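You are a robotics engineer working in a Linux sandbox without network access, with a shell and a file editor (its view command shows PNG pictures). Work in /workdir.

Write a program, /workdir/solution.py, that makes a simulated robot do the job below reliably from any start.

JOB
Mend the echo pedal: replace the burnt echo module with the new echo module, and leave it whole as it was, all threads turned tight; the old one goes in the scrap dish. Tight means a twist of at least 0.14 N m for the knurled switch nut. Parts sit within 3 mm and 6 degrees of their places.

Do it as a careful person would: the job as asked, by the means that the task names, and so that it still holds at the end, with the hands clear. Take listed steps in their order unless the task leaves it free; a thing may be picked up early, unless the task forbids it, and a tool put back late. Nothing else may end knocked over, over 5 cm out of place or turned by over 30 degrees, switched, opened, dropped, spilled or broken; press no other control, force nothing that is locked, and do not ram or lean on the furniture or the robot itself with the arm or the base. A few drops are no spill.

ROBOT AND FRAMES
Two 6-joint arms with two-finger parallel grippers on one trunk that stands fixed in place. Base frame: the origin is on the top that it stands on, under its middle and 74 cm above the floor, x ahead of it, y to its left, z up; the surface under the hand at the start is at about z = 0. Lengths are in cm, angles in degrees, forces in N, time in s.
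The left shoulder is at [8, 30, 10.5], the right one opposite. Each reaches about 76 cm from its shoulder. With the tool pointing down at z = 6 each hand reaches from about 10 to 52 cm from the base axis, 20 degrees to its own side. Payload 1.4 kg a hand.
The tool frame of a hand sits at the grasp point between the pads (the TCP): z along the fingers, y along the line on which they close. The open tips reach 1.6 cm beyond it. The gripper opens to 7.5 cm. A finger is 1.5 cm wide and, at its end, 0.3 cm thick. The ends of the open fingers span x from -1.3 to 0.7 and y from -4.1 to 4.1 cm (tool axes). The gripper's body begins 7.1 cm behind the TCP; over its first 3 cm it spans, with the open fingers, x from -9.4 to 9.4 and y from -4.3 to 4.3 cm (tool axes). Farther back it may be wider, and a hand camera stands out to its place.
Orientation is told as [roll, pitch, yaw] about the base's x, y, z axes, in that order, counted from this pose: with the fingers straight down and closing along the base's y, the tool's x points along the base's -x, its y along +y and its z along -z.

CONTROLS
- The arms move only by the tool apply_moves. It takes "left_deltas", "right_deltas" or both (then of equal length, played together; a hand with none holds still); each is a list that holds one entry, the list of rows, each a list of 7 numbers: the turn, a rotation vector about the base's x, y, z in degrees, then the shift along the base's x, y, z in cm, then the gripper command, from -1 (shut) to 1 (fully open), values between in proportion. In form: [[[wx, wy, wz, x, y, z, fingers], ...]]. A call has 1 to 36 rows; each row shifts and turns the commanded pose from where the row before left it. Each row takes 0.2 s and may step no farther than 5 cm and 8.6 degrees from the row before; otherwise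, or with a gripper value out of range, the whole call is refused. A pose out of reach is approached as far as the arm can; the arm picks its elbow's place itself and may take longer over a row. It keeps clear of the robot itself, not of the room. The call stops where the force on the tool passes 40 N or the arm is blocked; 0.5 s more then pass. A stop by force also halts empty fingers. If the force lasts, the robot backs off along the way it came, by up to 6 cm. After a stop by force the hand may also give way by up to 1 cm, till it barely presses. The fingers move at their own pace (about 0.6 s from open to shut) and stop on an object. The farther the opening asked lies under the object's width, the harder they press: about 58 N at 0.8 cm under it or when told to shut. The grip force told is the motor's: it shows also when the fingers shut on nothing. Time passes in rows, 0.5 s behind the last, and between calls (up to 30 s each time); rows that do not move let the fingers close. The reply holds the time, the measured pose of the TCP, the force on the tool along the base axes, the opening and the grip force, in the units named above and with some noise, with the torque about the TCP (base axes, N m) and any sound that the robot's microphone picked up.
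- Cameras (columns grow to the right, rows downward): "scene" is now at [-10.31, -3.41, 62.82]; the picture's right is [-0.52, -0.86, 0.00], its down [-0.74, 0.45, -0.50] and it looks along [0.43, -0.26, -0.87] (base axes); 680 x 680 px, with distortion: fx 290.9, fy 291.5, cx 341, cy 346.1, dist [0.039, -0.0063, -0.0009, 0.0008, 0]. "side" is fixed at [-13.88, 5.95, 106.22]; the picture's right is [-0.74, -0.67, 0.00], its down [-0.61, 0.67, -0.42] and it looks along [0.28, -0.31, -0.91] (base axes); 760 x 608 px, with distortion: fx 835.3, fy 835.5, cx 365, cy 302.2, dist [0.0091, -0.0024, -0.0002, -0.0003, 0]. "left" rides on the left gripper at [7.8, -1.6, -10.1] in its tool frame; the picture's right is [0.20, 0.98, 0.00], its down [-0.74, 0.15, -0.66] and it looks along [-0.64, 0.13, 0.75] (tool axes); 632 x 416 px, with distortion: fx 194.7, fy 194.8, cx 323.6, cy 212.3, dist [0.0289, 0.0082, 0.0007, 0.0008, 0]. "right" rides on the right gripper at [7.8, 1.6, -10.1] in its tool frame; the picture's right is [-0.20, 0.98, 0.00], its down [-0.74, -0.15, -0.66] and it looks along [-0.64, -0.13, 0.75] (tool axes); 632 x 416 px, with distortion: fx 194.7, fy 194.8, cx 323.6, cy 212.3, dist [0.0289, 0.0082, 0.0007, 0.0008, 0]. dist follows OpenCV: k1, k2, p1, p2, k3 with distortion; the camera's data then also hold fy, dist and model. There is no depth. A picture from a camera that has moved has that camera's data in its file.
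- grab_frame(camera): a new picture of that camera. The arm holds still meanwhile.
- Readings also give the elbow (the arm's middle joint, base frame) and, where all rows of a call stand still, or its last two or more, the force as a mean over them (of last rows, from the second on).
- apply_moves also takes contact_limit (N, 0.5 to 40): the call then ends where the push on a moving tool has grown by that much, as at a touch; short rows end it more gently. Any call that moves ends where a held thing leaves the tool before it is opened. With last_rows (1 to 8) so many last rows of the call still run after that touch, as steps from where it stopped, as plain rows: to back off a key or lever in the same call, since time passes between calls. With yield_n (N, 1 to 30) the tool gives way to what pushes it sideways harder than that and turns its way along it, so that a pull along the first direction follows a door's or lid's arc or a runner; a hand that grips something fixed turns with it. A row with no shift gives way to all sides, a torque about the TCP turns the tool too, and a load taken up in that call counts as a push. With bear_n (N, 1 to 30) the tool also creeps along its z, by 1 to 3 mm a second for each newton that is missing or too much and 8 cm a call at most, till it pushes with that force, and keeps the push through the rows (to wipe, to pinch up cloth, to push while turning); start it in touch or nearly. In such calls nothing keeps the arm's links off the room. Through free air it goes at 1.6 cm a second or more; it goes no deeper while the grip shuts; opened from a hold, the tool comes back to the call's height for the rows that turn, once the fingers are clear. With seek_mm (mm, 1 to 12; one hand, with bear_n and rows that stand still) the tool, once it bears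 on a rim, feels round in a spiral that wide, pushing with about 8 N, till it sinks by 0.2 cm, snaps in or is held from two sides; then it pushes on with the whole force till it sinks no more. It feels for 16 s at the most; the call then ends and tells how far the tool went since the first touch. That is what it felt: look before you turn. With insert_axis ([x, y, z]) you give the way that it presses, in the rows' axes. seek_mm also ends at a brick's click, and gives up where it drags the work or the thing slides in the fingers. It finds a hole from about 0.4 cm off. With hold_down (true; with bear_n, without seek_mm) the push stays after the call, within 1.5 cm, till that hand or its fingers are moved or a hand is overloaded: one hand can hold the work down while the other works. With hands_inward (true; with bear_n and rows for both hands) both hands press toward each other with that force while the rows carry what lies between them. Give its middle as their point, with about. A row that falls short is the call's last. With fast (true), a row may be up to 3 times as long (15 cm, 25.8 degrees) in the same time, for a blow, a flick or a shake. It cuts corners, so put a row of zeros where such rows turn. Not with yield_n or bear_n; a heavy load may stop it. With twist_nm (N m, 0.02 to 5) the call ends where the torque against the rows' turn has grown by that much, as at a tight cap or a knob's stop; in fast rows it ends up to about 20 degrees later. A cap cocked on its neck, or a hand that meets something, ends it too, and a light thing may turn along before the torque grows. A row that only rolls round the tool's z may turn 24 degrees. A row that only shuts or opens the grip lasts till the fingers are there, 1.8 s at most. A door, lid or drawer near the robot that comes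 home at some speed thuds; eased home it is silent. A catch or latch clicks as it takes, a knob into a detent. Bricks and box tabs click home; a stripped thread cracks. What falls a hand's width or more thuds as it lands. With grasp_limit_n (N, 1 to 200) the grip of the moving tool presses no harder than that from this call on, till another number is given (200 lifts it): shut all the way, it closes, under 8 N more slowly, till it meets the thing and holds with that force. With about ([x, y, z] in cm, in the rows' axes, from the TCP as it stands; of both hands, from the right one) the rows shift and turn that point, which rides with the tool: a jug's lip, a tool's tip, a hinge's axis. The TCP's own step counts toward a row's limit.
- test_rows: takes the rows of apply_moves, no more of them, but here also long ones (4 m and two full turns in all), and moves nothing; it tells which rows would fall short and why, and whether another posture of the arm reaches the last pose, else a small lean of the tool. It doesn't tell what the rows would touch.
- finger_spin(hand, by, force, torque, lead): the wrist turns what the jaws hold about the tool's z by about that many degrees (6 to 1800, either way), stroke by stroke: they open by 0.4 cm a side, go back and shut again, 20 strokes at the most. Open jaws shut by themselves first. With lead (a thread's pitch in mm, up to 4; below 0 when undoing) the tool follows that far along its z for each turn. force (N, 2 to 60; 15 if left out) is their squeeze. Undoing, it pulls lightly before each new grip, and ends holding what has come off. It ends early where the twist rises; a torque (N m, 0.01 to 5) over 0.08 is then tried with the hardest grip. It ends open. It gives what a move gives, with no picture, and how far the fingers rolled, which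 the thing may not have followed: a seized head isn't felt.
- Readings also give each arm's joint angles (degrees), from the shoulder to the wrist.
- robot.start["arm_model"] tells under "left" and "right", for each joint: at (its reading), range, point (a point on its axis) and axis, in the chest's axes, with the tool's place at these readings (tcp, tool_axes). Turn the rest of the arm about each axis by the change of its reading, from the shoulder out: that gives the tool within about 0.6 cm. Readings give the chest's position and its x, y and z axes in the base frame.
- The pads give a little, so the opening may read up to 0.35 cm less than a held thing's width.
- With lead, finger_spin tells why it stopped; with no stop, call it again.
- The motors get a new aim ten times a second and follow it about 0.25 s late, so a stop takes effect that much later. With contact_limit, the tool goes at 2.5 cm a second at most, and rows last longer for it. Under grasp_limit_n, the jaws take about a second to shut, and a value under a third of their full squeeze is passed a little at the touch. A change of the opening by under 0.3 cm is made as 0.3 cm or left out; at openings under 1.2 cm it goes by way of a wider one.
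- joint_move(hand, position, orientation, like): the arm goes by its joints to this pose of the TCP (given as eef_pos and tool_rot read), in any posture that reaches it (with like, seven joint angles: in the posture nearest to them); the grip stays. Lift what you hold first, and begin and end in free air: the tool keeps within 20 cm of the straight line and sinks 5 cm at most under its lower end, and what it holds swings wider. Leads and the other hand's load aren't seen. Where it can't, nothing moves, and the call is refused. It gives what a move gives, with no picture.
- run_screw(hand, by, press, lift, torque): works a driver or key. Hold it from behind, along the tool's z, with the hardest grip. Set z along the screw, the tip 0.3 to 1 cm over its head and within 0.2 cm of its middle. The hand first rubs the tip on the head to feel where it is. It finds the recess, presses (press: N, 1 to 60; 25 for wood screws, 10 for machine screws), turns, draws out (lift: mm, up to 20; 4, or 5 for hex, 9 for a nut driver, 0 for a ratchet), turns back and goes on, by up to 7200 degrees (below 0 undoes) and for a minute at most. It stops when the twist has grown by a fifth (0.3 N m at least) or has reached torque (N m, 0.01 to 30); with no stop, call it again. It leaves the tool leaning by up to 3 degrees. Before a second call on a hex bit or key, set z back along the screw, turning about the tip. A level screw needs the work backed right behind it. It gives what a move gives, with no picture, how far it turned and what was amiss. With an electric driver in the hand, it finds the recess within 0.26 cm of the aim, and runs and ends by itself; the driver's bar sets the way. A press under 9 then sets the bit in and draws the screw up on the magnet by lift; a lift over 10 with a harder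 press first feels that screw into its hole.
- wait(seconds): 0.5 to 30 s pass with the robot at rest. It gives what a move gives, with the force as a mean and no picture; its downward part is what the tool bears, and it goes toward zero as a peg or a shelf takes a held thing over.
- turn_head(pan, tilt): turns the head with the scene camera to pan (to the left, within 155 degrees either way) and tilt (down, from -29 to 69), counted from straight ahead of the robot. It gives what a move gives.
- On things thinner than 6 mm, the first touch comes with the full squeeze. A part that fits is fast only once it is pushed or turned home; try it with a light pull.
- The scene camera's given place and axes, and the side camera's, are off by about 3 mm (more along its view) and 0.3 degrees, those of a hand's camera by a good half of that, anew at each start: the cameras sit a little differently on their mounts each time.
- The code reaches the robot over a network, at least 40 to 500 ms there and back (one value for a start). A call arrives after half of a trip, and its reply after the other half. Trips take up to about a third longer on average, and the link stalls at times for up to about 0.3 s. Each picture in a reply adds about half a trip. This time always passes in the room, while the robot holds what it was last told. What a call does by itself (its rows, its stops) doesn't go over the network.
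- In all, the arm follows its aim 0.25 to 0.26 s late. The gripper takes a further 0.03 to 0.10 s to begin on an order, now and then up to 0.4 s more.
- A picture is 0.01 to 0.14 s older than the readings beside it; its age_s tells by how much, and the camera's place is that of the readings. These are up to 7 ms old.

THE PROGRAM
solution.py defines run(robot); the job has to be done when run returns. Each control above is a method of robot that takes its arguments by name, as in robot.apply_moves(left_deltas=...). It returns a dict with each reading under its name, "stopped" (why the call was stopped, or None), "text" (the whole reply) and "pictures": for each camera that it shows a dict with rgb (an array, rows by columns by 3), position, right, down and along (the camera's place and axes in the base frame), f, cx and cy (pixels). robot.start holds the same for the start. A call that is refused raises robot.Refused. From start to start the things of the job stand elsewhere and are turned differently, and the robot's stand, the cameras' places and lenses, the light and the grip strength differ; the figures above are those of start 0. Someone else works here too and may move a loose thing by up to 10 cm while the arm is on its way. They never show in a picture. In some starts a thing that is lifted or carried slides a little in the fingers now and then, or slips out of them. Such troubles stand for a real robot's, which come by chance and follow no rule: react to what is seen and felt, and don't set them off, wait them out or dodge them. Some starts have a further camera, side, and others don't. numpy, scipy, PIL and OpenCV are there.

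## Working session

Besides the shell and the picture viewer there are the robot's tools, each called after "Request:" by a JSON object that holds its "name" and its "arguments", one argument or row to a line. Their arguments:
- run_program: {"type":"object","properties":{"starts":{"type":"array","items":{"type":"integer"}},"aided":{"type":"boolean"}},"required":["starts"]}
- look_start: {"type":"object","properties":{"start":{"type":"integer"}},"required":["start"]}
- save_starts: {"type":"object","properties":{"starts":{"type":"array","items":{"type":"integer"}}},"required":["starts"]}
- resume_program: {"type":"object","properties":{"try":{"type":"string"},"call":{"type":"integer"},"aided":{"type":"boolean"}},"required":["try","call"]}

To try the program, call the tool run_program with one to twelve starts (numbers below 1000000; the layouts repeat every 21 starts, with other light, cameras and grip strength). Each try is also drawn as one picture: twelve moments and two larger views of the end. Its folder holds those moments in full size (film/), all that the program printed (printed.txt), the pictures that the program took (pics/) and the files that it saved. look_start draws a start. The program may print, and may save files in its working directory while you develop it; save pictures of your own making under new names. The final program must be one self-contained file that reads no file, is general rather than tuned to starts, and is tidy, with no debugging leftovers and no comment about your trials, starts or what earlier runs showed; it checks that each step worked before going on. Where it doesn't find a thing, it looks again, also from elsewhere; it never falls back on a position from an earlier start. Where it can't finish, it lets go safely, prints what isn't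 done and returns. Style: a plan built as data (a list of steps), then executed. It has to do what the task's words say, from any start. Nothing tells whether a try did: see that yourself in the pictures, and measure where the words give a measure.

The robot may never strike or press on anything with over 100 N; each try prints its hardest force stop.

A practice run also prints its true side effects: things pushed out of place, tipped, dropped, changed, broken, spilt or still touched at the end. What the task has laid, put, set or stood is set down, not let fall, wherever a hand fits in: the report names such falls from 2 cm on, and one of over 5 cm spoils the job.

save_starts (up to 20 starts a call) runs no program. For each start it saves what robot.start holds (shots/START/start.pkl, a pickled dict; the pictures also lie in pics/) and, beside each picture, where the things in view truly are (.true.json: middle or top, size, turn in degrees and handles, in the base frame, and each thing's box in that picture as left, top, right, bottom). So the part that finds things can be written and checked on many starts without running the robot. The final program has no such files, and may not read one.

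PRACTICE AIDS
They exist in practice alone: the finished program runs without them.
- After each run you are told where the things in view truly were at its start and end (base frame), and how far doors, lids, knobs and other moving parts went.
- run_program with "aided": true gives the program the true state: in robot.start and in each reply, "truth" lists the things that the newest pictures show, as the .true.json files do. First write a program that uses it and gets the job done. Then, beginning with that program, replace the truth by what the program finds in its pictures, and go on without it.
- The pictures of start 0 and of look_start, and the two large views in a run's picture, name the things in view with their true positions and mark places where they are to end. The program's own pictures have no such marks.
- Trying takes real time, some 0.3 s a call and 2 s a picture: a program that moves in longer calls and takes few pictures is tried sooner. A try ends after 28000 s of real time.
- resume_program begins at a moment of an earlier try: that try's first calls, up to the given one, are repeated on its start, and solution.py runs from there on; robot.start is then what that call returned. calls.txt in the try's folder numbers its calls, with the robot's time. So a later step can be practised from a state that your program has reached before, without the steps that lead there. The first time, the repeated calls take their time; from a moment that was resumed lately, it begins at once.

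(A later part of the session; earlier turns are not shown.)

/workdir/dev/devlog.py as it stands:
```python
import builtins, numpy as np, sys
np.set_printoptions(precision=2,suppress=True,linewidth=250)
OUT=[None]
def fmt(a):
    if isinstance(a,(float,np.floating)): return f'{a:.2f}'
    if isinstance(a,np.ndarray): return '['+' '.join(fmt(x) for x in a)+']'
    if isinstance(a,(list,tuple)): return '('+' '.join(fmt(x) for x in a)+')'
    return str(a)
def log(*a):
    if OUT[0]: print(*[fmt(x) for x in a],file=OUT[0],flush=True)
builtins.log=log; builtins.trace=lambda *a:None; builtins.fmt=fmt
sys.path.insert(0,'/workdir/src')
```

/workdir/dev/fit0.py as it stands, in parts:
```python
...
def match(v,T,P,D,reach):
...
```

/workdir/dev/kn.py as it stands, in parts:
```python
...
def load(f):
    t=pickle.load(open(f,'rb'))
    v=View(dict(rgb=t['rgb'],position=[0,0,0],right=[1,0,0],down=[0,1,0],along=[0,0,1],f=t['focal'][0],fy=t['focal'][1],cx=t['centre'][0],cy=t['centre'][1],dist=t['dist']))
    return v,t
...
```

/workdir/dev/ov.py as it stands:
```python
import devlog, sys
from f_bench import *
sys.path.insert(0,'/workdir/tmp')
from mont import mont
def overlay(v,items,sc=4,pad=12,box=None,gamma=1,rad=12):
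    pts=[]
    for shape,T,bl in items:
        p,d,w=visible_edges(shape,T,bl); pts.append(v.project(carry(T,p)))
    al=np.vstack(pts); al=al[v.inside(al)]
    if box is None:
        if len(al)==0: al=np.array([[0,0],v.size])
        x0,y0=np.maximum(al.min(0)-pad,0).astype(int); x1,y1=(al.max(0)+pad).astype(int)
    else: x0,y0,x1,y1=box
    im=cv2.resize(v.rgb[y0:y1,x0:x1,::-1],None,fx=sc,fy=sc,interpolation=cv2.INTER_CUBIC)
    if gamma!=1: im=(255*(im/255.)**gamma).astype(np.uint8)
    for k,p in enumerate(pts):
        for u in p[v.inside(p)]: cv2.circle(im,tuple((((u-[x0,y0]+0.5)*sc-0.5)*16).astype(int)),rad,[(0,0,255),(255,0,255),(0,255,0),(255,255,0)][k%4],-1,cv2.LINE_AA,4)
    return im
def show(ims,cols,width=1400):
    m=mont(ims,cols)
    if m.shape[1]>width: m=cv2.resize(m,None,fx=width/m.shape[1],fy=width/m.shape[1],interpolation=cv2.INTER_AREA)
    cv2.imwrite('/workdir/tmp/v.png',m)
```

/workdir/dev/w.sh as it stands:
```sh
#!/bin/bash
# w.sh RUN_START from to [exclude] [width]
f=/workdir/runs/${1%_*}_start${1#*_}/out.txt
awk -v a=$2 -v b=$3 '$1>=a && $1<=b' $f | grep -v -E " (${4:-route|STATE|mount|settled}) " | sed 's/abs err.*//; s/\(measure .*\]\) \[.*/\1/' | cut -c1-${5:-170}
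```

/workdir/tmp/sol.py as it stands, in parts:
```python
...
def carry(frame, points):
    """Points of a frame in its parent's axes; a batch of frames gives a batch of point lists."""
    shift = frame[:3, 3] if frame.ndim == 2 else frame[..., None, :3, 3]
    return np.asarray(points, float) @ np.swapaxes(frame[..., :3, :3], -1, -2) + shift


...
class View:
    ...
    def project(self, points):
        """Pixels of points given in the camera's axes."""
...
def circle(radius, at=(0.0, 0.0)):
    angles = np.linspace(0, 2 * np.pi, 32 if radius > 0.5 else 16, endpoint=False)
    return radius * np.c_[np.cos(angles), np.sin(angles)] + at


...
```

View /workdir/tmp/v.png

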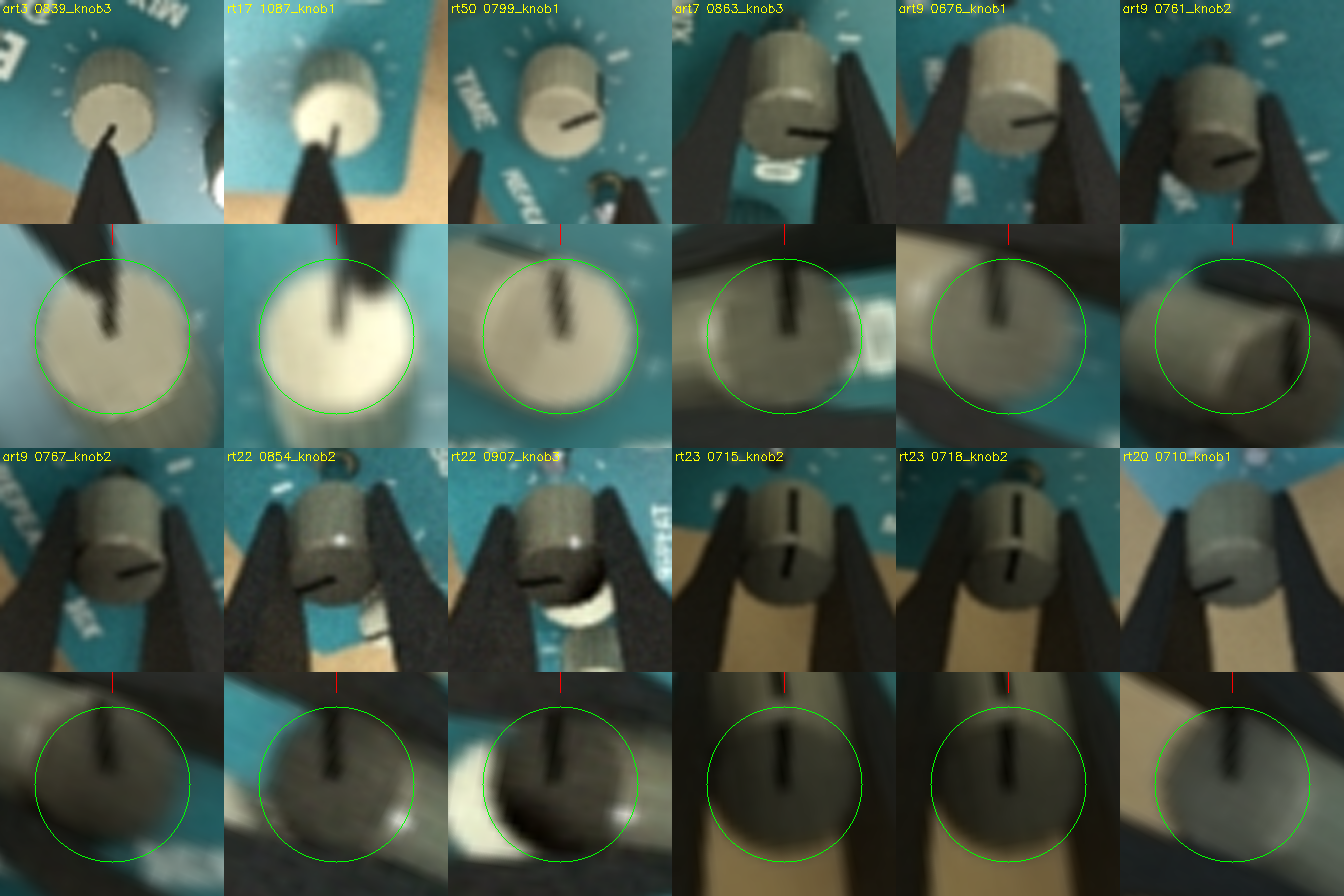

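```bash
cd /workdir; f(){ dev/w.sh $1 $2 $3 "route|STATE|mount|settled|touch|gauge|shut|!!|pedal" 150 | sed 's/TRUTH observe//' | cut -c1-125; grep -E "TRUTH" runs/${1%_*}_start${1#*_}/out.txt | awk -v a=$2 -v b=$3 '$1>=a && $1<=b' | sed 's/TRUTH//; s/abs err.*pedal/pedal/' | cut -c1-150; }; f 042_19 767 870; echo; f 042_50 761 799
```

```text
767 == plug_in knob 1 0.45
767 best left [71.67 -6.13 0.00] 0.46
770 measure left knob 1 0.00 55 0.00 [0.00 0.00 0.00 -0.00 -0.00 0.00]
770 measure left knob 1 0.14 46 9.23 [0.98 3.33 0.18 0.43 -0.38 0.04]
770 TROUBLE plug_in the knob 1 is not where it was
772 spot knob 1 ()
773 spot knob 1 ()
774 spot knob 1 ((0.88 56.00 [18.25 9.05 -0.06]) (0.83 56.00 [23.56 3.90 3.67]))
774 best left [16.47 -4.75 0.00] 0.66
776 measure left knob 1 0.73 54 10.19 [-1.73 0.45 0.00 0.13 0.28 0.84]
776 measure left knob 1 0.77 54 2.51 [-1.72 0.46 -0.03 -0.02 0.00 1.82]
776 pointer 0.98 80.00 3.65
781 measure left knob 1 0.91 55 0.21 [0.10 0.06 0.08 0.15 -0.21 -0.65]
781 pointer 1.01 -4.00 5.63
786 measure left knob 1 0.86 46 0.64 [0.06 0.10 0.05 0.11 -0.15 -0.03]
786 pointer 0.86 -6.00 4.30
794 measure left knob 1 0.81 19 0.04 [0.02 0.01 0.01 -0.03 0.06 0.01]
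794 pointer 0.75 -6.00 6.97
796 measure left knob 1 0.79 21 0.17 [0.02 0.00 -0.04 -0.07 0.22 -0.08]
796 pointer 0.73 -10.00 9.07
799 measure left knob 1 0.80 21 0.04 [0.01 0.01 -0.02 -0.08 0.03 -0.03]
799 pointer 0.72 -12.00 9.64
802 measure left knob 1 0.86 21 0.01 [0.00 -0.00 -0.01 -0.04 0.04 -0.01]
802 pointer 0.66 -6.00 3.81
810 measure left knob 1 0.90 20 0.02 [0.01 0.01 -0.01 -0.02 0.02 -0.02]
810 pointer 0.61 -6.00 6.19
810 borne [-0.04 -0.03 0.08 -0.23 0.27 0.35] [0.10 -0.60 4.50]
814 pointer 0.81 2.00 7.04
814 askew 9.04
814 TROUBLE plug_in the knob 1 does not stand right on its seat
815 best left [128.89 8.50 -1.19 0.98 3.22 27.97 92.36] 4.39
829 holding right [-1.43 -0.78 20.27] [0.14 -0.13 -0.44 -0.77 -0.53 -0.45]
842 pull [0.00 0.01 -0.06 0.12 0.15 0.06] 2.41 [4.00 -1.10 0.90] 1.56
847 measure left knob 1 0.96 22 0.96 [-0.07 0.07 0.02 -0.26 -0.25 -0.00]
847 pointer 1.08 16.00 -3.91
850 measure left knob 1 0.90 22 0.05 [-0.01 0.01 0.01 0.01 0.01 0.00]
850 pointer 1.21 2.00 -3.46
853 measure left knob 1 0.95 21 0.01 [-0.00 0.00 0.00 -0.03 0.01 0.00]
853 pointer 1.23 4.00 -3.54
855 measure left knob 1 0.95 21 0.01 [-0.00 -0.00 0.00 -0.01 0.03 0.00]
855 pointer 1.18 4.00 -4.33
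861 measure left knob 1 0.95 21 0.00 [-0.00 -0.00 -0.00 -0.02 0.01 -0.00]
861 pointer 1.21 4.00 -3.65
861 borne [0.02 -0.00 0.72 0.21 -0.26 0.46] [2.10 0.00 7.40]
866 measure left knob 1 0.85 21 0.01 [-0.00 -0.00 0.00 0.05 0.06 0.00]
866 pointer 1.15 2.00 -2.82
866 borne [-0.10 -0.00 -0.04 0.87 0.97 0.05] [1.40 0.30 6.90]
870 pointer 0.92 6.00 -8.58
870 askew -2.58
870 best left [2.14 -1.88 142.12] 0.28
796     observe knob 1 believed [0.14 0.54 2.61 1.12 0.40 -4.37] true [0.12 0.56 2.60 -5.00] tilt 2 pedal [0.52 -1.17 -5.74] 0
799     observe knob 1 believed [0.00 0.13 1.69 0.23 0.34 -2.82] true [0.06 0.16 1.70 -2.00] tilt 1 pedal [0.56 -1.20 -5.74] 0
802     observe knob 1 believed [0.03 0.10 1.29 0.08 -0.25 -2.12] true [0.06 0.16 1.30 1.00] tilt 1 pedal [0.58 -1.20 -5.74] 0
810     observe knob 1 believed [-0.04 -0.03 0.08 -0.23 0.27 0.35] true [0.04 0.07 0.10 3.00] tilt 1 pedal [0.62 -1.23 -5.74] 0
814     seat knob 1 believed [0.00 0.00 0.03 0.00 0.00 0.00] true [-0.05 0.08 0.10 9.00] tilt 0 pedal [0.57 -1.19 -5.66] 0
850     observe knob 1 believed [-0.04 0.04 2.38 0.82 -0.62 -1.13] true [0.04 0.07 2.40 -2.00] tilt 1 pedal [0.91 -1.07 -3.55] 0
853     observe knob 1 believed [0.00 0.01 1.61 -0.19 -0.04 -0.02] true [0.14 0.05 1.60 -2.00] tilt 0 pedal [0.94 -1.08 -3.52] 0
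855     observe knob 1 believed [-0.00 -0.09 1.24 -0.15 -0.00 0.12] true [0.13 -0.05 1.30 -1.00] tilt 0 pedal [0.97 -1.10 -3.57] 0
861     observe knob 1 believed [0.02 -0.00 0.72 0.21 -0.26 0.46] true [0.14 0.05 0.80 -1.00] tilt 1 pedal [1.05 -1.12 -3.60] 0
866     observe knob 1 believed [-0.10 -0.00 -0.04 0.87 0.97 0.05] true [-0.04 0.07 0.10 -1.00] tilt 2 pedal [1.10 -1.13 -3.56] 0
870     seat knob 1 believed [0.00 0.00 0.01 0.00 0.00 0.00] true [-0.04 0.07 0.10 -5.00] tilt 0 pedal [1.03 -1.06 -3.64] 0

761 == plug_in knob 1 0.45
761 best left [-33.31 -5.97 0.00] 0.32
764 measure left knob 1 0.81 55 0.19 [0.05 0.17 0.08 0.14 -0.17 -0.22]
764 pointer 0.59 -2.00 2.04
767 measure left knob 1 0.84 55 0.62 [-0.02 -0.06 0.07 0.04 -0.05 1.30]
767 pointer 0.62 -6.00 4.75
770 measure left knob 1 0.66 56 0.54 [0.00 -0.06 -0.02 -0.02 0.08 -0.42]
770 measure left knob 1 0.71 55 0.09 [0.03 -0.11 -0.05 -0.08 0.09 -0.51]
770 pointer 0.62 -6.00 4.68
777 measure left knob 1 0.61 23 0.47 [-0.07 0.06 -0.02 -0.11 -0.09 -0.03]
777 measure left knob 1 0.58 23 0.12 [-0.07 0.07 -0.03 -0.04 -0.05 -0.01]
777 pointer 0.61 -6.00 6.19
779 measure left knob 1 0.63 23 0.05 [-0.01 0.02 0.01 -0.07 -0.03 -0.02]
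779 measure left knob 1 0.42 47 5.14 [-0.12 0.53 -0.21 -0.09 -0.06 -0.03]
779 pointer 0.61 -4.00 4.44
782 measure left knob 1 0.65 23 0.02 [-0.01 0.01 0.01 -0.06 -0.01 -0.01]
782 measure left knob 1 0.66 23 0.01 [-0.01 0.01 0.01 -0.07 0.01 -0.00]
782 pointer 0.64 -4.00 3.63
785 measure left knob 1 0.70 23 0.01 [-0.01 0.00 0.00 -0.05 -0.01 -0.00]
785 measure left knob 1 0.70 23 0.01 [-0.01 0.00 0.01 -0.03 0.04 -0.00]
785 pointer 0.64 -6.00 5.41
790 measure left knob 1 0.77 23 0.03 [-0.01 -0.00 0.02 -0.04 -0.00 -0.01]
790 pointer 0.64 -4.00 3.82
790 borne [0.20 0.06 0.94 0.12 -0.21 -0.19] [0.70 -2.00 1.50]
795 measure left knob 1 0.89 23 0.02 [-0.00 0.00 0.01 -0.03 -0.01 -0.01]
795 pointer 0.63 -4.00 4.19
795 borne [0.01 -0.04 0.13 -0.59 0.02 0.57] [1.30 -2.90 3.70]
799 pointer 0.55 2.00 3.03
799 askew 5.03
799 TROUBLE plug_in the knob 1 does not stand right on its seat
779     observe knob 1 believed [-0.34 -0.20 2.69 0.12 -0.73 -0.63] true [-0.44 -0.13 2.70 1.00] tilt 0 pedal [-0.13 0.74 1.81] 0
782     observe knob 1 believed [0.11 -0.10 1.49 -0.23 -0.25 -0.51] true [0.07 -0.13 1.40 1.00] tilt 0 pedal [-0.10 0.74 1.86] 0
785     observe knob 1 believed [0.06 -0.08 1.21 -0.15 0.28 -0.33] true [0.09 -0.03 1.20 2.00] tilt 1 pedal [-0.08 0.72 1.85] 0
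790     observe knob 1 believed [0.20 0.06 0.94 0.12 -0.21 -0.19] true [0.21 0.05 0.90 2.00] tilt 1 pedal [-0.08 0.71 1.86] 0
795     observe knob 1 believed [0.01 -0.04 0.13 -0.59 0.02 0.57] true [-0.01 -0.01 0.10 3.00] tilt 1 pedal [-0.19 0.67 1.89] 0
799     seat knob 1 believed [0.00 0.00 0.20 0.00 0.00 0.00] true [0.09 -0.03 0.10 3.00] tilt 0 pedal [-0.16 0.65 1.82] 0
```

```bash
cd /workdir; dev/w.sh 042_17 176 266 "route|STATE|mount|touch|gauge|shut" 230 | grep -v "TRUTH" | cut -c1-150; python dev/tr.py 42_start17 237 -f >/dev/null; head -c 600 runs/042_start17/calls.txt
```

```text
177 settled right [-0.06 -0.02 -0.07 -0.05 0.09 -0.04] lag [1.69 0.23 0.38 -0.10 -1.77 1.64]
179 stroke 0.05 None [0.09 0.16 0.14 -1.04 -0.66 -0.55] [2.40 0.10 3.80] [0.03 0.05 -0.06] 2.06
181 measure right pedal 0.83 163 0.60 [-0.23 -0.11 0.07 -0.17 0.19 0.04]
183 measure right pedal 0.88 262 1.49 [0.12 -0.01 -0.02 -0.07 0.19 -0.16]
183 settled right [0.04 0.08 -0.06 -0.98 -0.27 -0.67] lag [2.01 0.37 -0.07 0.20 -1.61 2.08]
185 stroke 0.15 None [0.04 0.10 0.11 -1.60 -0.29 -0.06] [2.80 -1.80 2.60] [0.16 0.22 -0.09] 2.04
187 measure right pedal 0.79 153 0.42 [-0.21 -0.05 0.09 -0.10 0.21 -0.02]
189 measure right pedal 0.86 258 1.23 [0.11 -0.00 -0.07 0.02 0.12 -0.16]
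192 settled right [0.06 0.11 0.06 0.20 -0.05 0.00] lag [2.20 0.95 -0.55 0.23 -1.57 2.01]
194 stroke 0.21 None [-0.06 0.14 0.06 -2.09 -0.23 0.03] [3.00 -2.80 0.70] [0.21 0.33 -0.11] 2.02
199 measure right pedal 0.75 129 19.45 [0.00 -0.85 0.06 -0.24 0.22 -5.14]
201 measure right pedal 0.86 256 2.70 [0.07 -0.03 -0.06 0.02 0.01 -0.88]
203 settled right [-0.04 0.01 0.02 -0.06 0.09 -0.09] lag [2.62 0.68 -0.34 0.34 -1.49 2.99]
205 stroke 0.22 None [-0.14 0.17 0.09 -2.01 -0.48 -0.88] [0.00 -2.50 -0.50] [0.03 -0.03 -0.06] 1.95
210 measure right pedal 0.74 127 23.82 [-0.02 -1.00 0.10 -0.41 0.38 -5.52]
212 measure right pedal 0.86 254 3.48 [0.11 -0.04 -0.07 0.05 -0.01 -0.99]
213 settled right [0.00 0.06 0.06 0.08 0.08 0.28] lag [2.17 0.81 -0.83 0.51 -1.53 2.12]
215 stroke 0.21 None [-0.10 0.35 0.14 -1.47 -0.27 -0.17] [1.00 3.50 1.10] [0.19 0.01 -0.10] 1.95
218 measure right pedal 0.82 150 4.37 [-0.15 -0.38 0.10 -0.24 0.40 -2.58]
220 measure right pedal 0.87 251 2.00 [0.08 -0.13 -0.09 0.05 -0.01 -0.11]
223 settled right [0.05 0.05 0.10 0.37 -0.05 0.10] lag [1.73 0.54 -0.39 0.25 -1.35 1.91]
225 stroke 0.23 None [-0.02 0.10 0.06 -1.80 -0.30 -0.38] [1.10 -3.10 0.00] [0.21 0.26 -0.09] 1.95
227 measure right pedal 0.83 147 0.57 [-0.19 -0.15 0.08 -0.17 0.33 -0.22]
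229 measure right pedal 0.86 248 0.34 [0.11 0.04 -0.09 0.06 -0.10 -0.06]
230 settled right [-0.04 0.01 -0.08 -0.76 -0.14 0.05] lag [2.68 0.98 -0.52 0.58 -1.78 2.70]
232 stroke 0.29 None [-0.11 0.20 0.12 -2.12 -0.86 -0.20] [0.60 -2.00 0.40] [0.21 0.20 -0.10] 1.95
237 measure right pedal 0.82 154 21.34 [0.03 -0.86 0.10 -0.34 0.33 -5.79]
239 measure right pedal 0.89 251 4.76 [0.18 -0.16 -0.09 0.11 -0.03 -0.43]
242 settled right [-0.02 -0.05 0.05 -0.02 0.02 0.18] lag [1.22 0.72 -0.62 0.51 -1.18 1.33]
244 stroke 0.22 None [0.03 0.10 0.05 -1.69 0.26 -0.37] [1.40 -2.60 -0.50] [0.14 0.07 -0.08] 1.95
246 measure right pedal 0.86 156 0.32 [-0.15 -0.09 0.09 -0.12 0.21 -0.02]
248 measure right pedal 0.87 249 0.17 [0.04 0.06 -0.05 0.04 -0.06 -0.18]
251 settled right [0.03 0.01 0.13 0.25 -0.17 -0.19] lag [1.19 0.56 -0.88 0.95 -1.50 1.55]
253 stroke 0.28 None [0.05 0.06 0.15 -1.88 0.25 -0.59] [0.30 2.80 0.60] [0.21 0.02 -0.10] 1.95
255 measure right pedal 0.85 161 0.42 [-0.19 -0.09 0.07 -0.20 0.24 0.06]
257 measure right pedal 0.87 249 0.53 [0.15 -0.01 -0.08 0.09 -0.11 0.23]
259 settled right [-0.05 0.04 0.01 -0.29 0.08 -0.11] lag [2.39 0.87 -0.69 1.00 -1.58 2.64]
261 stroke 0.36 None [-0.14 0.27 0.11 -1.89 -0.59 -0.45] [-0.20 -5.00 0.10] [0.38 0.16 -0.08] 1.95
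265    !! apply_moves (stopped in row 1 (left hand): the force on the tool passed its limit at 40 N (the readings are from after the stop); the comman
265 TROUBLE unscrew the right hand was stopped in row 1 (left hand): the force on the tool passed its limit at 40 N (the readings are from after the s
1 1.5 s turn_head
2 1.8 s grab_frame
3 8.8 s apply_moves
4 11.0 s apply_moves
5 15.1 s apply_moves
6 19.6 s apply_moves
7 19.8 s grab_frame
8 20.2 s grab_frame
9 21.9 s grab_frame
10 26.0 s apply_moves
11 26.4 s grab_frame
12 26.9 s grab_frame
13 31.1 s apply_moves
14 34.6 s apply_moves
15 34.9 s grab_frame
16 40.5 s apply_moves
17 47.8 s apply_moves
18 48.0 s grab_frame
19 52.8 s apply_moves
20 53.1 s grab_frame
21 58.4 s apply_moves
22 58.7 s grab_frame
23 59.3 s grab_frame
24 68.6 s apply_moves
25 73.9 s apply_moves
26 74.2 s grab_frame
27 78.6 s apply_moves
28 78.8 s grab_frame
29 84.6 s a
```

View /workdir/tmp/v.png

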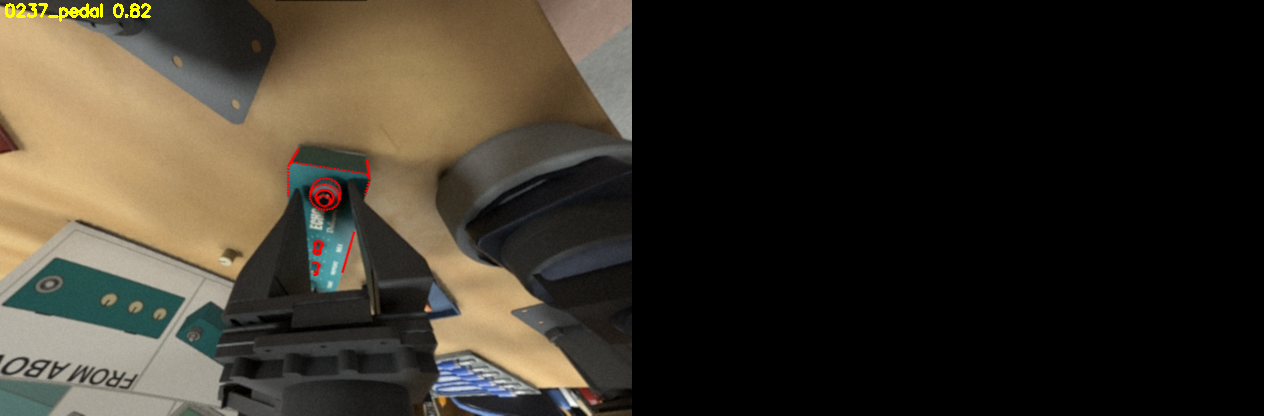

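```bash
cd /workdir; grep -h " shut .*module" runs/04[12]_*/out.txt runs/03[89]_*/out.txt | awk '{print $3,$5,$6}' | sort | awk '{k=$1" "$3; a[k]=a[k]" "$2} END{for(k in a) print k,":",a[k]}'; dev/w.sh 042_13 378 440 "route|STATE|mount|touch|gauge" 170; python dev/tr.py 42_start13 '40[0-9]' >/dev/null
```

```text
new 2.20 :  2.11 2.13
burnt 3.40 :  3.29 3.30 3.30 3.30 3.30 3.30 3.30 3.30 3.30 3.30 3.30 3.31 3.31 3.31 3.31 3.31 3.31 3.31 3.31 3.31 3.31 3.31 3.31 3.31 3.31 3.32 3.32 3.33 3.81
new 3.40 :  3.29 3.29 3.30 3.30 3.30 3.30 3.30 3.30 3.30 3.30 3.30 3.30 3.30 3.30 3.30 3.31 3.31 3.31 3.31 3.31 3.31 3.31 3.31 3.31 3.31 3.31
burnt 2.20 :  2.09 2.09 2.10 2.11 2.11 2.59 2.61
379 measure right cover 0.96 243 0.28 [-0.02 -0.00 0.12 -0.10 0.12 -0.04]
379 == pull_off burnt module discard burnt module
379 best right [-95.97 7.43 -2.76 1.48 -15.19 -22.35 89.20] 10.46
382 measure left pedal 0.86 528 0.60 [0.13 -0.12 -0.04 -0.20 -0.23 0.21]
386 settled left [0.01 -0.04 -0.01 0.02 -0.24 0.05] lag [-0.37 -1.08 1.00 -1.16 1.00 -0.88]
387 measure left pedal 0.87 501 2.86 [-0.08 0.01 0.03 -0.13 -0.20 0.16]
389 settled left [-0.01 -0.02 -0.04 -0.03 0.00 0.17] lag [-0.33 -1.18 1.73 -1.77 0.91 -1.23]
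391 holding left [-0.66 0.23 21.21] [0.03 0.11 -0.21 0.56 -0.44 -0.06]
393 measure right pedal 0.79 447 0.31 [-0.04 0.07 0.03 -0.13 0.24 -0.22]
395 settled right [-0.06 0.05 -0.05 -0.02 0.24 -0.20] lag [-1.10 -0.21 0.23 -0.90 1.83 -0.86]
396 measure right pedal 0.78 405 0.62 [-0.03 0.03 0.01 -0.13 0.12 -0.25]
400 settled right [-0.04 0.12 0.05 0.35 -0.06 0.22] lag [-1.04 -0.57 -0.01 -1.26 1.46 -0.85]
401 measure right pedal 0.74 375 0.76 [-0.04 -0.07 -0.01 -0.18 0.21 -0.07]
401 measure right pedal 0.74 374 0.63 [-0.04 -0.07 -0.01 -0.16 0.25 -0.10]
401 measure right pedal 0.74 375 0.54 [-0.04 -0.07 -0.01 -0.15 0.23 -0.10]
405 settled right [-0.02 0.10 -0.02 0.00 -0.04 0.21] lag [-1.03 0.04 -0.32 -1.52 1.41 -1.35]
406 shut burnt module 2.59 2.20
407 TROUBLE pull_off the fingers did not get hold of the burnt module
411 best right [128.12 9.33 -2.56 1.43 -20.75 -33.96 125.22] 13.10
414 measure left pedal 0.90 484 0.50 [-0.06 -0.13 -0.04 -0.10 -0.05 0.43]
418 settled left [-0.06 0.05 0.00 0.04 -0.11 -0.14] lag [-0.31 -0.62 0.14 -0.15 1.21 -0.61]
419 measure left pedal 0.91 494 0.44 [0.01 -0.09 -0.03 -0.14 0.01 -0.04]
421 settled left [-0.02 0.02 -0.01 0.09 0.08 -0.09] lag [-0.37 -0.51 0.60 -0.60 1.21 -0.59]
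423 holding left [1.16 -2.74 22.69] [0.07 0.21 -0.26 0.72 -0.44 -0.24]
425 measure right pedal 0.75 456 1.48 [0.23 -0.17 -0.19 -0.25 -0.81 0.02]
427 settled right [0.03 -0.03 -0.08 -0.19 -0.20 0.21] lag [2.09 0.14 -0.09 -0.35 -2.03 2.30]
428 measure right pedal 0.75 419 0.84 [0.02 -0.00 -0.05 -0.07 -0.39 -0.13]
432 settled right [0.02 0.08 0.11 0.07 -0.07 0.02] lag [1.58 -0.26 -0.01 -0.54 -1.34 2.17]
433 measure right pedal 0.73 395 0.92 [0.06 0.02 0.02 -0.01 -0.01 -0.18]
433 measure right pedal 0.73 395 0.08 [0.06 0.02 0.01 0.02 0.00 -0.21]
433 measure right pedal 0.72 395 0.03 [0.06 0.02 0.01 0.05 0.03 -0.20]
437 settled right [0.02 -0.01 -0.02 0.05 -0.05 -0.03] lag [1.42 -0.59 -0.24 -0.31 -1.36 2.22]
438 shut burnt module 2.11 2.20
439    !! apply_moves (heard: pop)
439 pull [0.15 0.05 -0.06 0.13 0.04 -0.32] 2.39 [-1.30 -0.10 -2.70] 2.11Traceback (most recent call last):
  File "/workdir/dev/tr.py", line 25, in <module>
    show(ims[:12],2 if full else 3 if len(ims)<=9 else 4)
    ~~~~^^^^^^^^^^^^^^^^^^^^^^^^^^^^^^^^^^^^^^^^^^^^^^^^^
  File "/workdir/dev/ov.py", line 20, in show
    m=mont(ims,cols)
  File "/workdir/tmp/mont.py", line 4, in mont
    h=max(i.shape[0] for i in ims); w=max(i.shape[1] for i in ims)
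ValueError: max() iterable argument is empty
```

View /workdir/tmp/v.png

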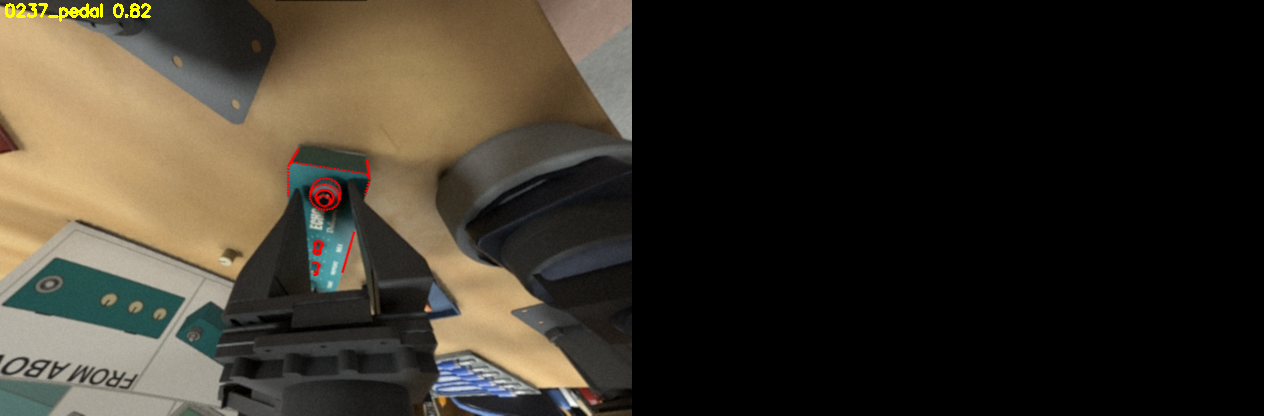

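```bash
cd /workdir; cat > dev/zoom.py <<'E'
"""zoom.py RUN_START:call,call x,y,z(in thing's axes) half  -> tmp/v.png raw and overlaid"""
import sys; sys.path.insert(0,'/workdir/dev')
from kn import *
out=[]; at=np.array(eval(sys.argv[1]),float); h=int(sys.argv[2])
for a in sys.argv[3:]:
    r,ns=a.split(':')
    for n in ns.split(','):
        f=sorted(glob.glob(f'/workdir/runs/{r.replace("_","_start")}/tr/{int(n[:4] if len(n)>4 and n[:4].isdigit() else n.split("_")[0]):04d}_{n.split("_")[1] if "_" in n else ""}*.pkl'))[0]
        v,t=load(f); c=v.project(carry(t['frame'],at)); sc=210/h; M=np.array([[sc,0,210-sc*c[0]],[0,sc,210-sc*c[1]]])
        im=cv2.warpAffine(t['rgb'][...,::-1],M,(420,420),flags=cv2.INTER_CUBIC); im=(255*(im/255)**0.7).astype(np.uint8); o=im.copy()
        for u in t['px']@M[:,:2].T+M[:,2]: cv2.circle(o,tuple((u*16).astype(int)),20,(0,0,255),-1,cv2.LINE_AA,4)
        cv2.putText(im,r+' '+f.split('/')[-1][:-4]+' %.2f'%t['match'],(4,16),0,0.55,(0,255,255),2); out.append(np.vstack([im,o]))
cv2.imwrite('/workdir/tmp/v.png',np.hstack(out))
E
python dev/zoom.py 3.1,0,2 48 042_13:401,433 042_18:$(ls runs/042_start18/tr | grep pedal | awk -F_ '$1>425 && $1<445{print $1+0}' | sed -n 2p)
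```

```text
(no output)
```

View /workdir/tmp/v.png

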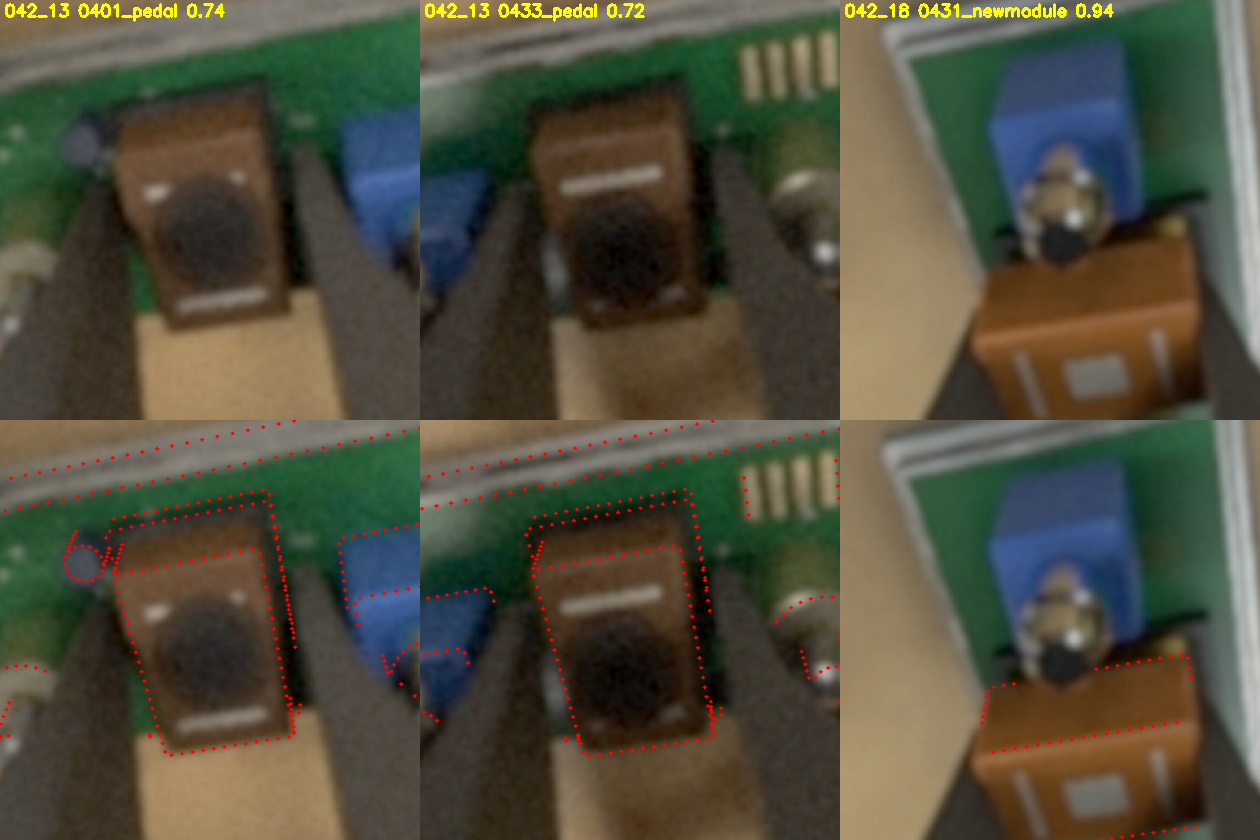

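```bash
cd /workdir; dev/w.sh 042_18 409 576 "route|STATE|mount|touch|settled|xx" 170 | sed 's/TRUTH//' | grep -v "measure . *new module\|measure left new\|measure right new" | cut -c1-150
```

```text
409 measure right burnt module 0.54 76 0.16 [0.04 -0.05 -0.07 -0.18 -0.11 -0.42]
409 measure right burnt module 0.56 74 0.21 [0.04 -0.05 -0.08 -0.20 -0.14 -0.59]
409 == plug_in new module 0.25
409 best right [180.00 -6.23 0.00] 0.26
424 shut new module 3.31 3.40
428 measure right pedal 0.71 337 1.85 [-0.27 0.05 0.06 -0.55 0.13 -0.51]
428 measure right pedal 0.71 337 1.77 [-0.27 0.05 0.06 -0.58 0.11 -0.54]
428 measure right pedal 0.72 337 1.62 [-0.27 0.05 0.06 -0.63 0.09 -0.53]
428     observe new module believed [0.23 -0.25 1.71 -0.03 1.49 0.87] true [0.53 -0.24 2.00 1.00] tilt 2 
431 measure right pedal 0.70 338 2.93 [0.03 -0.14 -0.00 -0.41 -0.05 0.17]
431 measure right pedal 0.68 338 1.26 [0.03 -0.14 -0.01 -0.38 -0.04 0.17]
431 measure right pedal 0.69 338 1.16 [0.04 -0.14 -0.00 -0.38 -0.06 0.17]
431     observe new module believed [0.07 0.21 1.11 0.64 -0.75 -0.18] true [0.36 0.17 1.40 0.00] tilt 4 
434 measure right pedal 0.71 334 0.58 [0.01 -0.01 0.01 -0.23 -0.05 0.02]
434 measure right pedal 0.71 334 0.57 [0.01 -0.01 0.02 -0.25 -0.03 0.03]
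434 measure right pedal 0.71 334 0.55 [0.01 -0.01 0.02 -0.25 -0.02 0.03]
434     observe new module believed [-0.02 -0.04 0.84 0.18 -0.39 -0.12] true [0.23 0.02 1.20 0.00] tilt 3 
441 measure right pedal 0.71 312 1.67 [0.00 -0.06 -0.03 -0.15 -0.01 0.03]
441 measure right pedal 0.72 312 0.37 [0.01 -0.07 -0.02 -0.13 -0.05 0.03]
441 measure right pedal 0.72 312 0.37 [0.01 -0.07 -0.02 -0.14 -0.06 0.04]
441     observe new module believed [-0.05 -0.08 0.13 0.15 0.63 0.02] true [0.31 -0.05 0.50 0.00] tilt 2 
441 borne [-0.05 -0.08 0.13 0.15 0.63 0.02] [1.20 1.10 4.70]
445 measure right pedal 0.70 474 3.36 [-0.10 0.03 0.03 -0.08 0.23 0.07]
445 measure right pedal 0.70 474 0.94 [-0.14 0.06 -0.05 -0.11 0.19 0.25]
445 measure right pedal 0.70 474 0.83 [-0.15 0.06 -0.06 -0.11 0.18 0.23]
445 gauge new module 0.64 83.20 [0.01 0.03 0.66 -0.05 0.01 -0.03] was 0.14
445     seat new module believed [0.00 0.00 0.66 0.00 0.00 0.00] true [0.23 0.02 0.20 0.00] tilt 15 
445 askew 0.00
445 TROUBLE plug_in the new module does not stand right on its seat
446 best right [113.56 17.64 -3.19 -1.58 30.02 -26.45 94.62] 11.65
449 measure left pedal 0.65 444 1.06 [0.25 -0.23 -0.00 0.03 -0.14 0.21]
449 measure left pedal 0.64 444 0.65 [0.25 -0.24 0.00 0.11 -0.07 0.31]
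449 measure left pedal 0.64 443 0.23 [0.25 -0.24 0.00 0.17 -0.01 0.36]
454 measure left pedal 0.62 407 2.06 [-0.15 0.01 -0.05 -0.04 -0.13 0.12]
454 measure left pedal 0.63 406 1.03 [-0.16 -0.06 -0.04 0.00 -0.19 0.66]
454 measure left pedal 0.63 406 0.64 [-0.16 -0.06 -0.03 0.00 -0.19 0.67]
458 holding left [0.04 -0.33 20.60] [-0.30 0.58 -0.73 1.65 0.34 -0.09]
460 measure right pedal 0.57 430 2.76 [0.29 -0.15 -0.37 0.22 -0.59 -0.30]
460 measure right pedal 0.58 430 2.49 [0.29 -0.15 -0.36 0.27 -0.55 -0.24]
460 measure right pedal 0.58 430 2.38 [0.29 -0.15 -0.37 0.31 -0.58 -0.28]
463 measure right pedal 0.61 381 0.98 [-0.03 -0.03 0.08 -0.24 -0.14 0.00]
463 measure right pedal 0.60 382 0.86 [-0.03 -0.03 0.08 -0.22 -0.12 0.03]
463 measure right pedal 0.61 381 0.94 [-0.03 -0.03 0.08 -0.22 -0.16 0.02]
466 measure right pedal 0.59 389 0.60 [0.06 0.02 -0.01 -0.19 -0.13 -0.10]
466 measure right pedal 0.59 389 0.39 [0.06 0.02 -0.01 -0.19 -0.13 -0.10]
466 measure right pedal 0.59 389 0.38 [0.06 0.02 -0.00 -0.19 -0.12 -0.12]
467 shut new module 2.13 2.20
468 pull [-0.11 0.04 -0.28 -0.13 0.69 0.02] 2.24 [0.20 1.10 0.20] 2.13
469 pedal lift 2.24 0.60 [3.11 0.05 -0.00]
476 measure right pedal 0.75 388 1.03 [0.19 0.05 -0.19 0.05 -0.51 -0.05]
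476     observe new module believed [-0.15 0.05 2.01 1.38 -0.35 0.28] true [-0.14 0.21 1.40 1.00] tilt 8 
479 measure right pedal 0.78 371 0.48 [0.05 -0.04 -0.04 -0.10 -0.22 -0.01]
479     observe new module believed [0.03 0.07 1.27 0.37 0.03 0.25] true [0.00 0.22 0.70 0.00] tilt 10 
482 measure right pedal 0.80 373 1.08 [0.06 0.04 -0.00 0.01 -0.14 -0.11]
482     observe new module believed [-0.01 0.01 0.95 -0.16 -0.25 0.07] true [0.00 0.22 0.30 0.00] tilt 10 
485 measure right pedal 0.79 372 1.39 [-0.03 0.00 -0.02 0.03 0.01 0.23]
485     observe new module believed [-0.02 -0.04 0.88 -0.32 -0.71 0.07] true [0.08 0.15 0.30 0.00] tilt 10 
485 borne [-0.02 -0.04 0.88 -0.32 -0.71 0.07] [-0.80 -2.30 9.40]
488 measure right pedal 0.80 367 2.63 [0.16 0.12 -0.01 0.05 -0.00 2.16]
488     observe new module believed [-0.04 -0.05 0.91 0.28 -0.36 -2.40] true [0.01 0.11 0.30 -2.00] tilt 9 
488 borne [-0.04 -0.05 0.91 0.28 -0.36 -2.40] [1.10 -1.20 7.50]
491 measure right pedal 0.79 368 3.18 [0.15 0.27 -0.04 0.02 -0.10 2.00]
491     observe new module believed [-0.02 -0.05 0.91 0.61 -0.41 -2.03] true [0.08 0.07 0.30 -2.00] tilt 9 
491 borne [-0.02 -0.05 0.91 0.61 -0.41 -2.03] [1.50 -2.00 9.00]
494 measure right pedal 0.79 367 3.25 [0.15 0.20 -0.04 0.01 -0.04 2.26]
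494     observe new module believed [-0.03 -0.06 0.90 0.74 -0.36 -2.18] true [-0.05 0.11 0.20 -2.00] tilt 8 
494 borne [-0.03 -0.06 0.90 0.74 -0.36 -2.18] [0.70 -4.30 9.40]
497 measure right pedal 0.81 369 1.24 [0.13 0.08 -0.02 0.01 -0.08 1.44]
497     observe new module believed [-0.02 -0.04 0.93 0.29 -0.48 -1.39] true [-0.05 -0.00 0.30 -2.00] tilt 9 
497 borne [-0.02 -0.04 0.93 0.29 -0.48 -1.39] [-0.10 -1.80 8.00]
500 measure right pedal 0.80 368 3.63 [0.17 0.03 -0.03 -0.01 -0.10 2.69]
500     observe new module believed [-0.03 -0.04 0.90 0.41 -0.32 -2.18] true [0.04 0.10 0.20 -2.00] tilt 7 
500 borne [-0.03 -0.04 0.90 0.41 -0.32 -2.18] [0.30 -2.50 7.30]
503 measure right pedal 0.79 369 1.42 [0.13 0.01 -0.03 -0.02 -0.12 1.61]
503     observe new module believed [-0.05 0.03 1.02 1.03 -1.24 1.12] true [-0.02 0.07 0.20 -2.00] tilt 7 
503 borne [-0.05 0.03 1.02 1.03 -1.24 1.12] [0.40 -3.20 9.10]
506 measure right pedal 0.81 369 0.47 [0.14 0.10 -0.01 -0.01 -0.02 0.04]
506     observe new module believed [-0.08 0.07 1.05 1.36 -0.83 0.42] true [-0.02 0.07 0.30 -3.00] tilt 8 
506 borne [-0.08 0.07 1.05 1.36 -0.83 0.42] [1.00 -1.80 7.20]
507 TROUBLE plug_in the new module does not go onto its seat
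509 place new module [25.41 -23.10] -151.07 2.44 436
514 set down new module [0.13 0.09 0.72 0.69 -0.27 -0.24]
518 best right [161.04 -3.08 0.00] 2.31
533 shut new module 3.31 3.40
537 measure right pedal 0.74 334 4.27 [-0.18 0.05 0.31 -0.54 0.62 -0.18]
537     observe new module believed [-0.01 -0.20 1.90 -0.35 -0.76 0.39] true [-0.06 -0.16 2.00 1.00] tilt 1 
540 measure right pedal 0.76 337 1.07 [-0.01 -0.02 0.05 -0.32 0.05 0.05]
540     observe new module believed [0.03 0.07 1.13 0.35 0.62 -0.06] true [0.06 0.18 1.20 0.00] tilt 1 
543 measure right pedal 0.75 333 1.01 [-0.01 -0.02 0.03 -0.27 0.01 -0.10]
543     observe new module believed [0.08 0.07 0.80 0.42 -0.22 0.38] true [0.06 0.18 0.90 1.00] tilt 0 
549 measure right pedal 0.72 333 0.79 [0.01 -0.06 0.01 -0.18 -0.01 0.01]
549 measure right pedal 0.73 333 0.34 [0.01 -0.06 0.01 -0.16 0.00 -0.01]
549 measure right pedal 0.73 333 0.30 [0.01 -0.06 0.01 -0.16 0.01 -0.01]
549     observe new module believed [-0.20 -0.09 0.45 -0.34 0.49 -0.25] true [-0.18 -0.00 0.50 0.00] tilt 1 
549 borne [-0.20 -0.09 0.45 -0.34 0.49 -0.25] [0.80 1.20 2.90]
552 measure right pedal 0.74 312 0.21 [-0.00 0.02 0.01 -0.10 0.02 0.02]
552 measure right pedal 0.74 312 0.18 [-0.00 0.02 0.01 -0.10 0.01 0.03]
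552 measure right pedal 0.74 312 0.20 [-0.00 0.02 0.01 -0.10 0.02 0.01]
552     observe new module believed [0.33 -0.08 0.44 0.06 -0.81 -0.12] true [0.32 0.01 0.50 1.00] tilt 1 
552 borne [0.33 -0.08 0.44 0.06 -0.81 -0.12] [-2.50 -2.30 2.00]
556 measure right pedal 0.72 311 0.17 [0.02 -0.08 0.00 -0.07 -0.00 0.13]
556 measure right pedal 0.73 311 0.11 [0.02 -0.08 0.00 -0.07 0.00 0.15]
556 measure right pedal 0.74 311 0.08 [0.02 -0.08 0.01 -0.07 0.01 0.13]
556     observe new module believed [0.03 -0.01 0.06 -0.09 -0.11 -0.34] true [0.04 -0.01 0.10 -1.00] tilt 1 
556 borne [0.03 -0.01 0.06 -0.09 -0.11 -0.34] [0.30 1.00 2.90]
560 measure right pedal 0.80 468 11.55 [-0.07 0.12 0.16 0.09 0.12 -0.10]
560 gauge new module 0.84 73.20 [0.00 0.01 0.17 -0.00 0.05 -0.02] was 0.12
560     seat new module believed [0.00 0.00 0.17 0.00 0.00 0.00] true [-0.04 -0.02 0.10 0.00] tilt 0 
560 askew 0.00
560 best right [1.09 -1.57 -101.55] 0.33
562 measure right pedal 0.76 504 1.01 [-0.22 -0.09 0.08 -0.13 0.25 0.11]
566 measure right pedal 0.76 476 1.63 [-0.11 -0.08 0.06 -0.17 0.12 -0.35]
572    !! apply_moves (heard: snap)
572 holding right [-1.08 2.52 28.69] [-0.26 -0.08 0.11 -1.10 0.53 -0.04]
576 measure right pedal 0.77 483 0.70 [-0.03 -0.12 0.10 -0.16 0.30 0.12]
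576 gauge new module 0.89 60.20 [0.01 0.02 0.13 -0.05 0.02 -0.02] was 0.17
576     seat new module believed [0.00 0.00 0.13 0.00 0.00 0.00] true [-0.04 -0.07 0.00 -1.00] tilt 0 
576 == fit cover 0.35
576 best right [174.29 -0.33 -0.10] 0.13
```

```bash
cd /workdir; cat > dev/acc.py <<'E'
import sys,glob,re,numpy as np,collections
R=collections.defaultdict(list)
for run in sorted(sum([glob.glob(f'/workdir/runs/{a}_*') for a in sys.argv[1:]],[])):
    per=collections.defaultdict(list)
    for l in open(run+'/out.txt'):
        m=re.match(r'(\d+)\s+TRUTH observe (.*?) believed \[(.*?)\] true \[(.*?)\] tilt (\d+)',l)
        if m and int(m[5])<5:
            b=np.array(m[3].split(),float); t=np.array(m[4].split(),float)
            if b[2]<2.5 or m[2]=='cover': per[m[2].split()[0]].append(t[:3]-b[:3])
    for k,v in per.items(): R[k].append((run[-11:].replace('start','').strip('/s'),np.median(v,0)))
for k,v in R.items():
    A=np.array([x[1] for x in v]); print(k,'mean',A.mean(0).round(2),'sd',A.std(0).round(2),'max',np.abs(A).max(0).round(2))
    print('   ',' '.join(f'{n}:{x.round(2)}' for n,x in v if np.abs(x).max()>0.2))
E
python dev/acc.py 038 039 041 042
```

```text
new mean [0.03 0.02 0.09] sd [0.1  0.05 0.04] max [0.22 0.1  0.16]
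    039_27:[-0.22  0.03  0.07]
cover mean [ 0.02  0.   -0.11] sd [0.08 0.1  0.06] max [0.17 0.2  0.24]
    039_27:[-0.11 -0.05 -0.21] 041_17:[ 0.17  0.04 -0.21] 041_18:[ 0.08  0.02 -0.24] 042_18:[ 0.    0.09 -0.23]
nut mean [-0.    0.03 -0.17] sd [0.11 0.09 0.09] max [0.24 0.18 0.37]
    038_7:[ 0.09  0.16 -0.3 ] 039_11:[ 0.06 -0.16 -0.25] 039_22:[-0.14  0.18 -0.24] 041_15:[-0.11  0.05 -0.28] 041_17:[ 0.01 -0.08 -0.27] 041_50:[-0.15 -0.03 -0.37] 042_19:[-0.05 -0.12 -0.21] 042_20:[ 0.24  0.01 -0.2 ]
knob mean [ 0.04  0.01 -0.  ] sd [0.05 0.04 0.08] max [0.14 0.09 0.23]
    041_17:[ 0.03 -0.09 -0.23]
```

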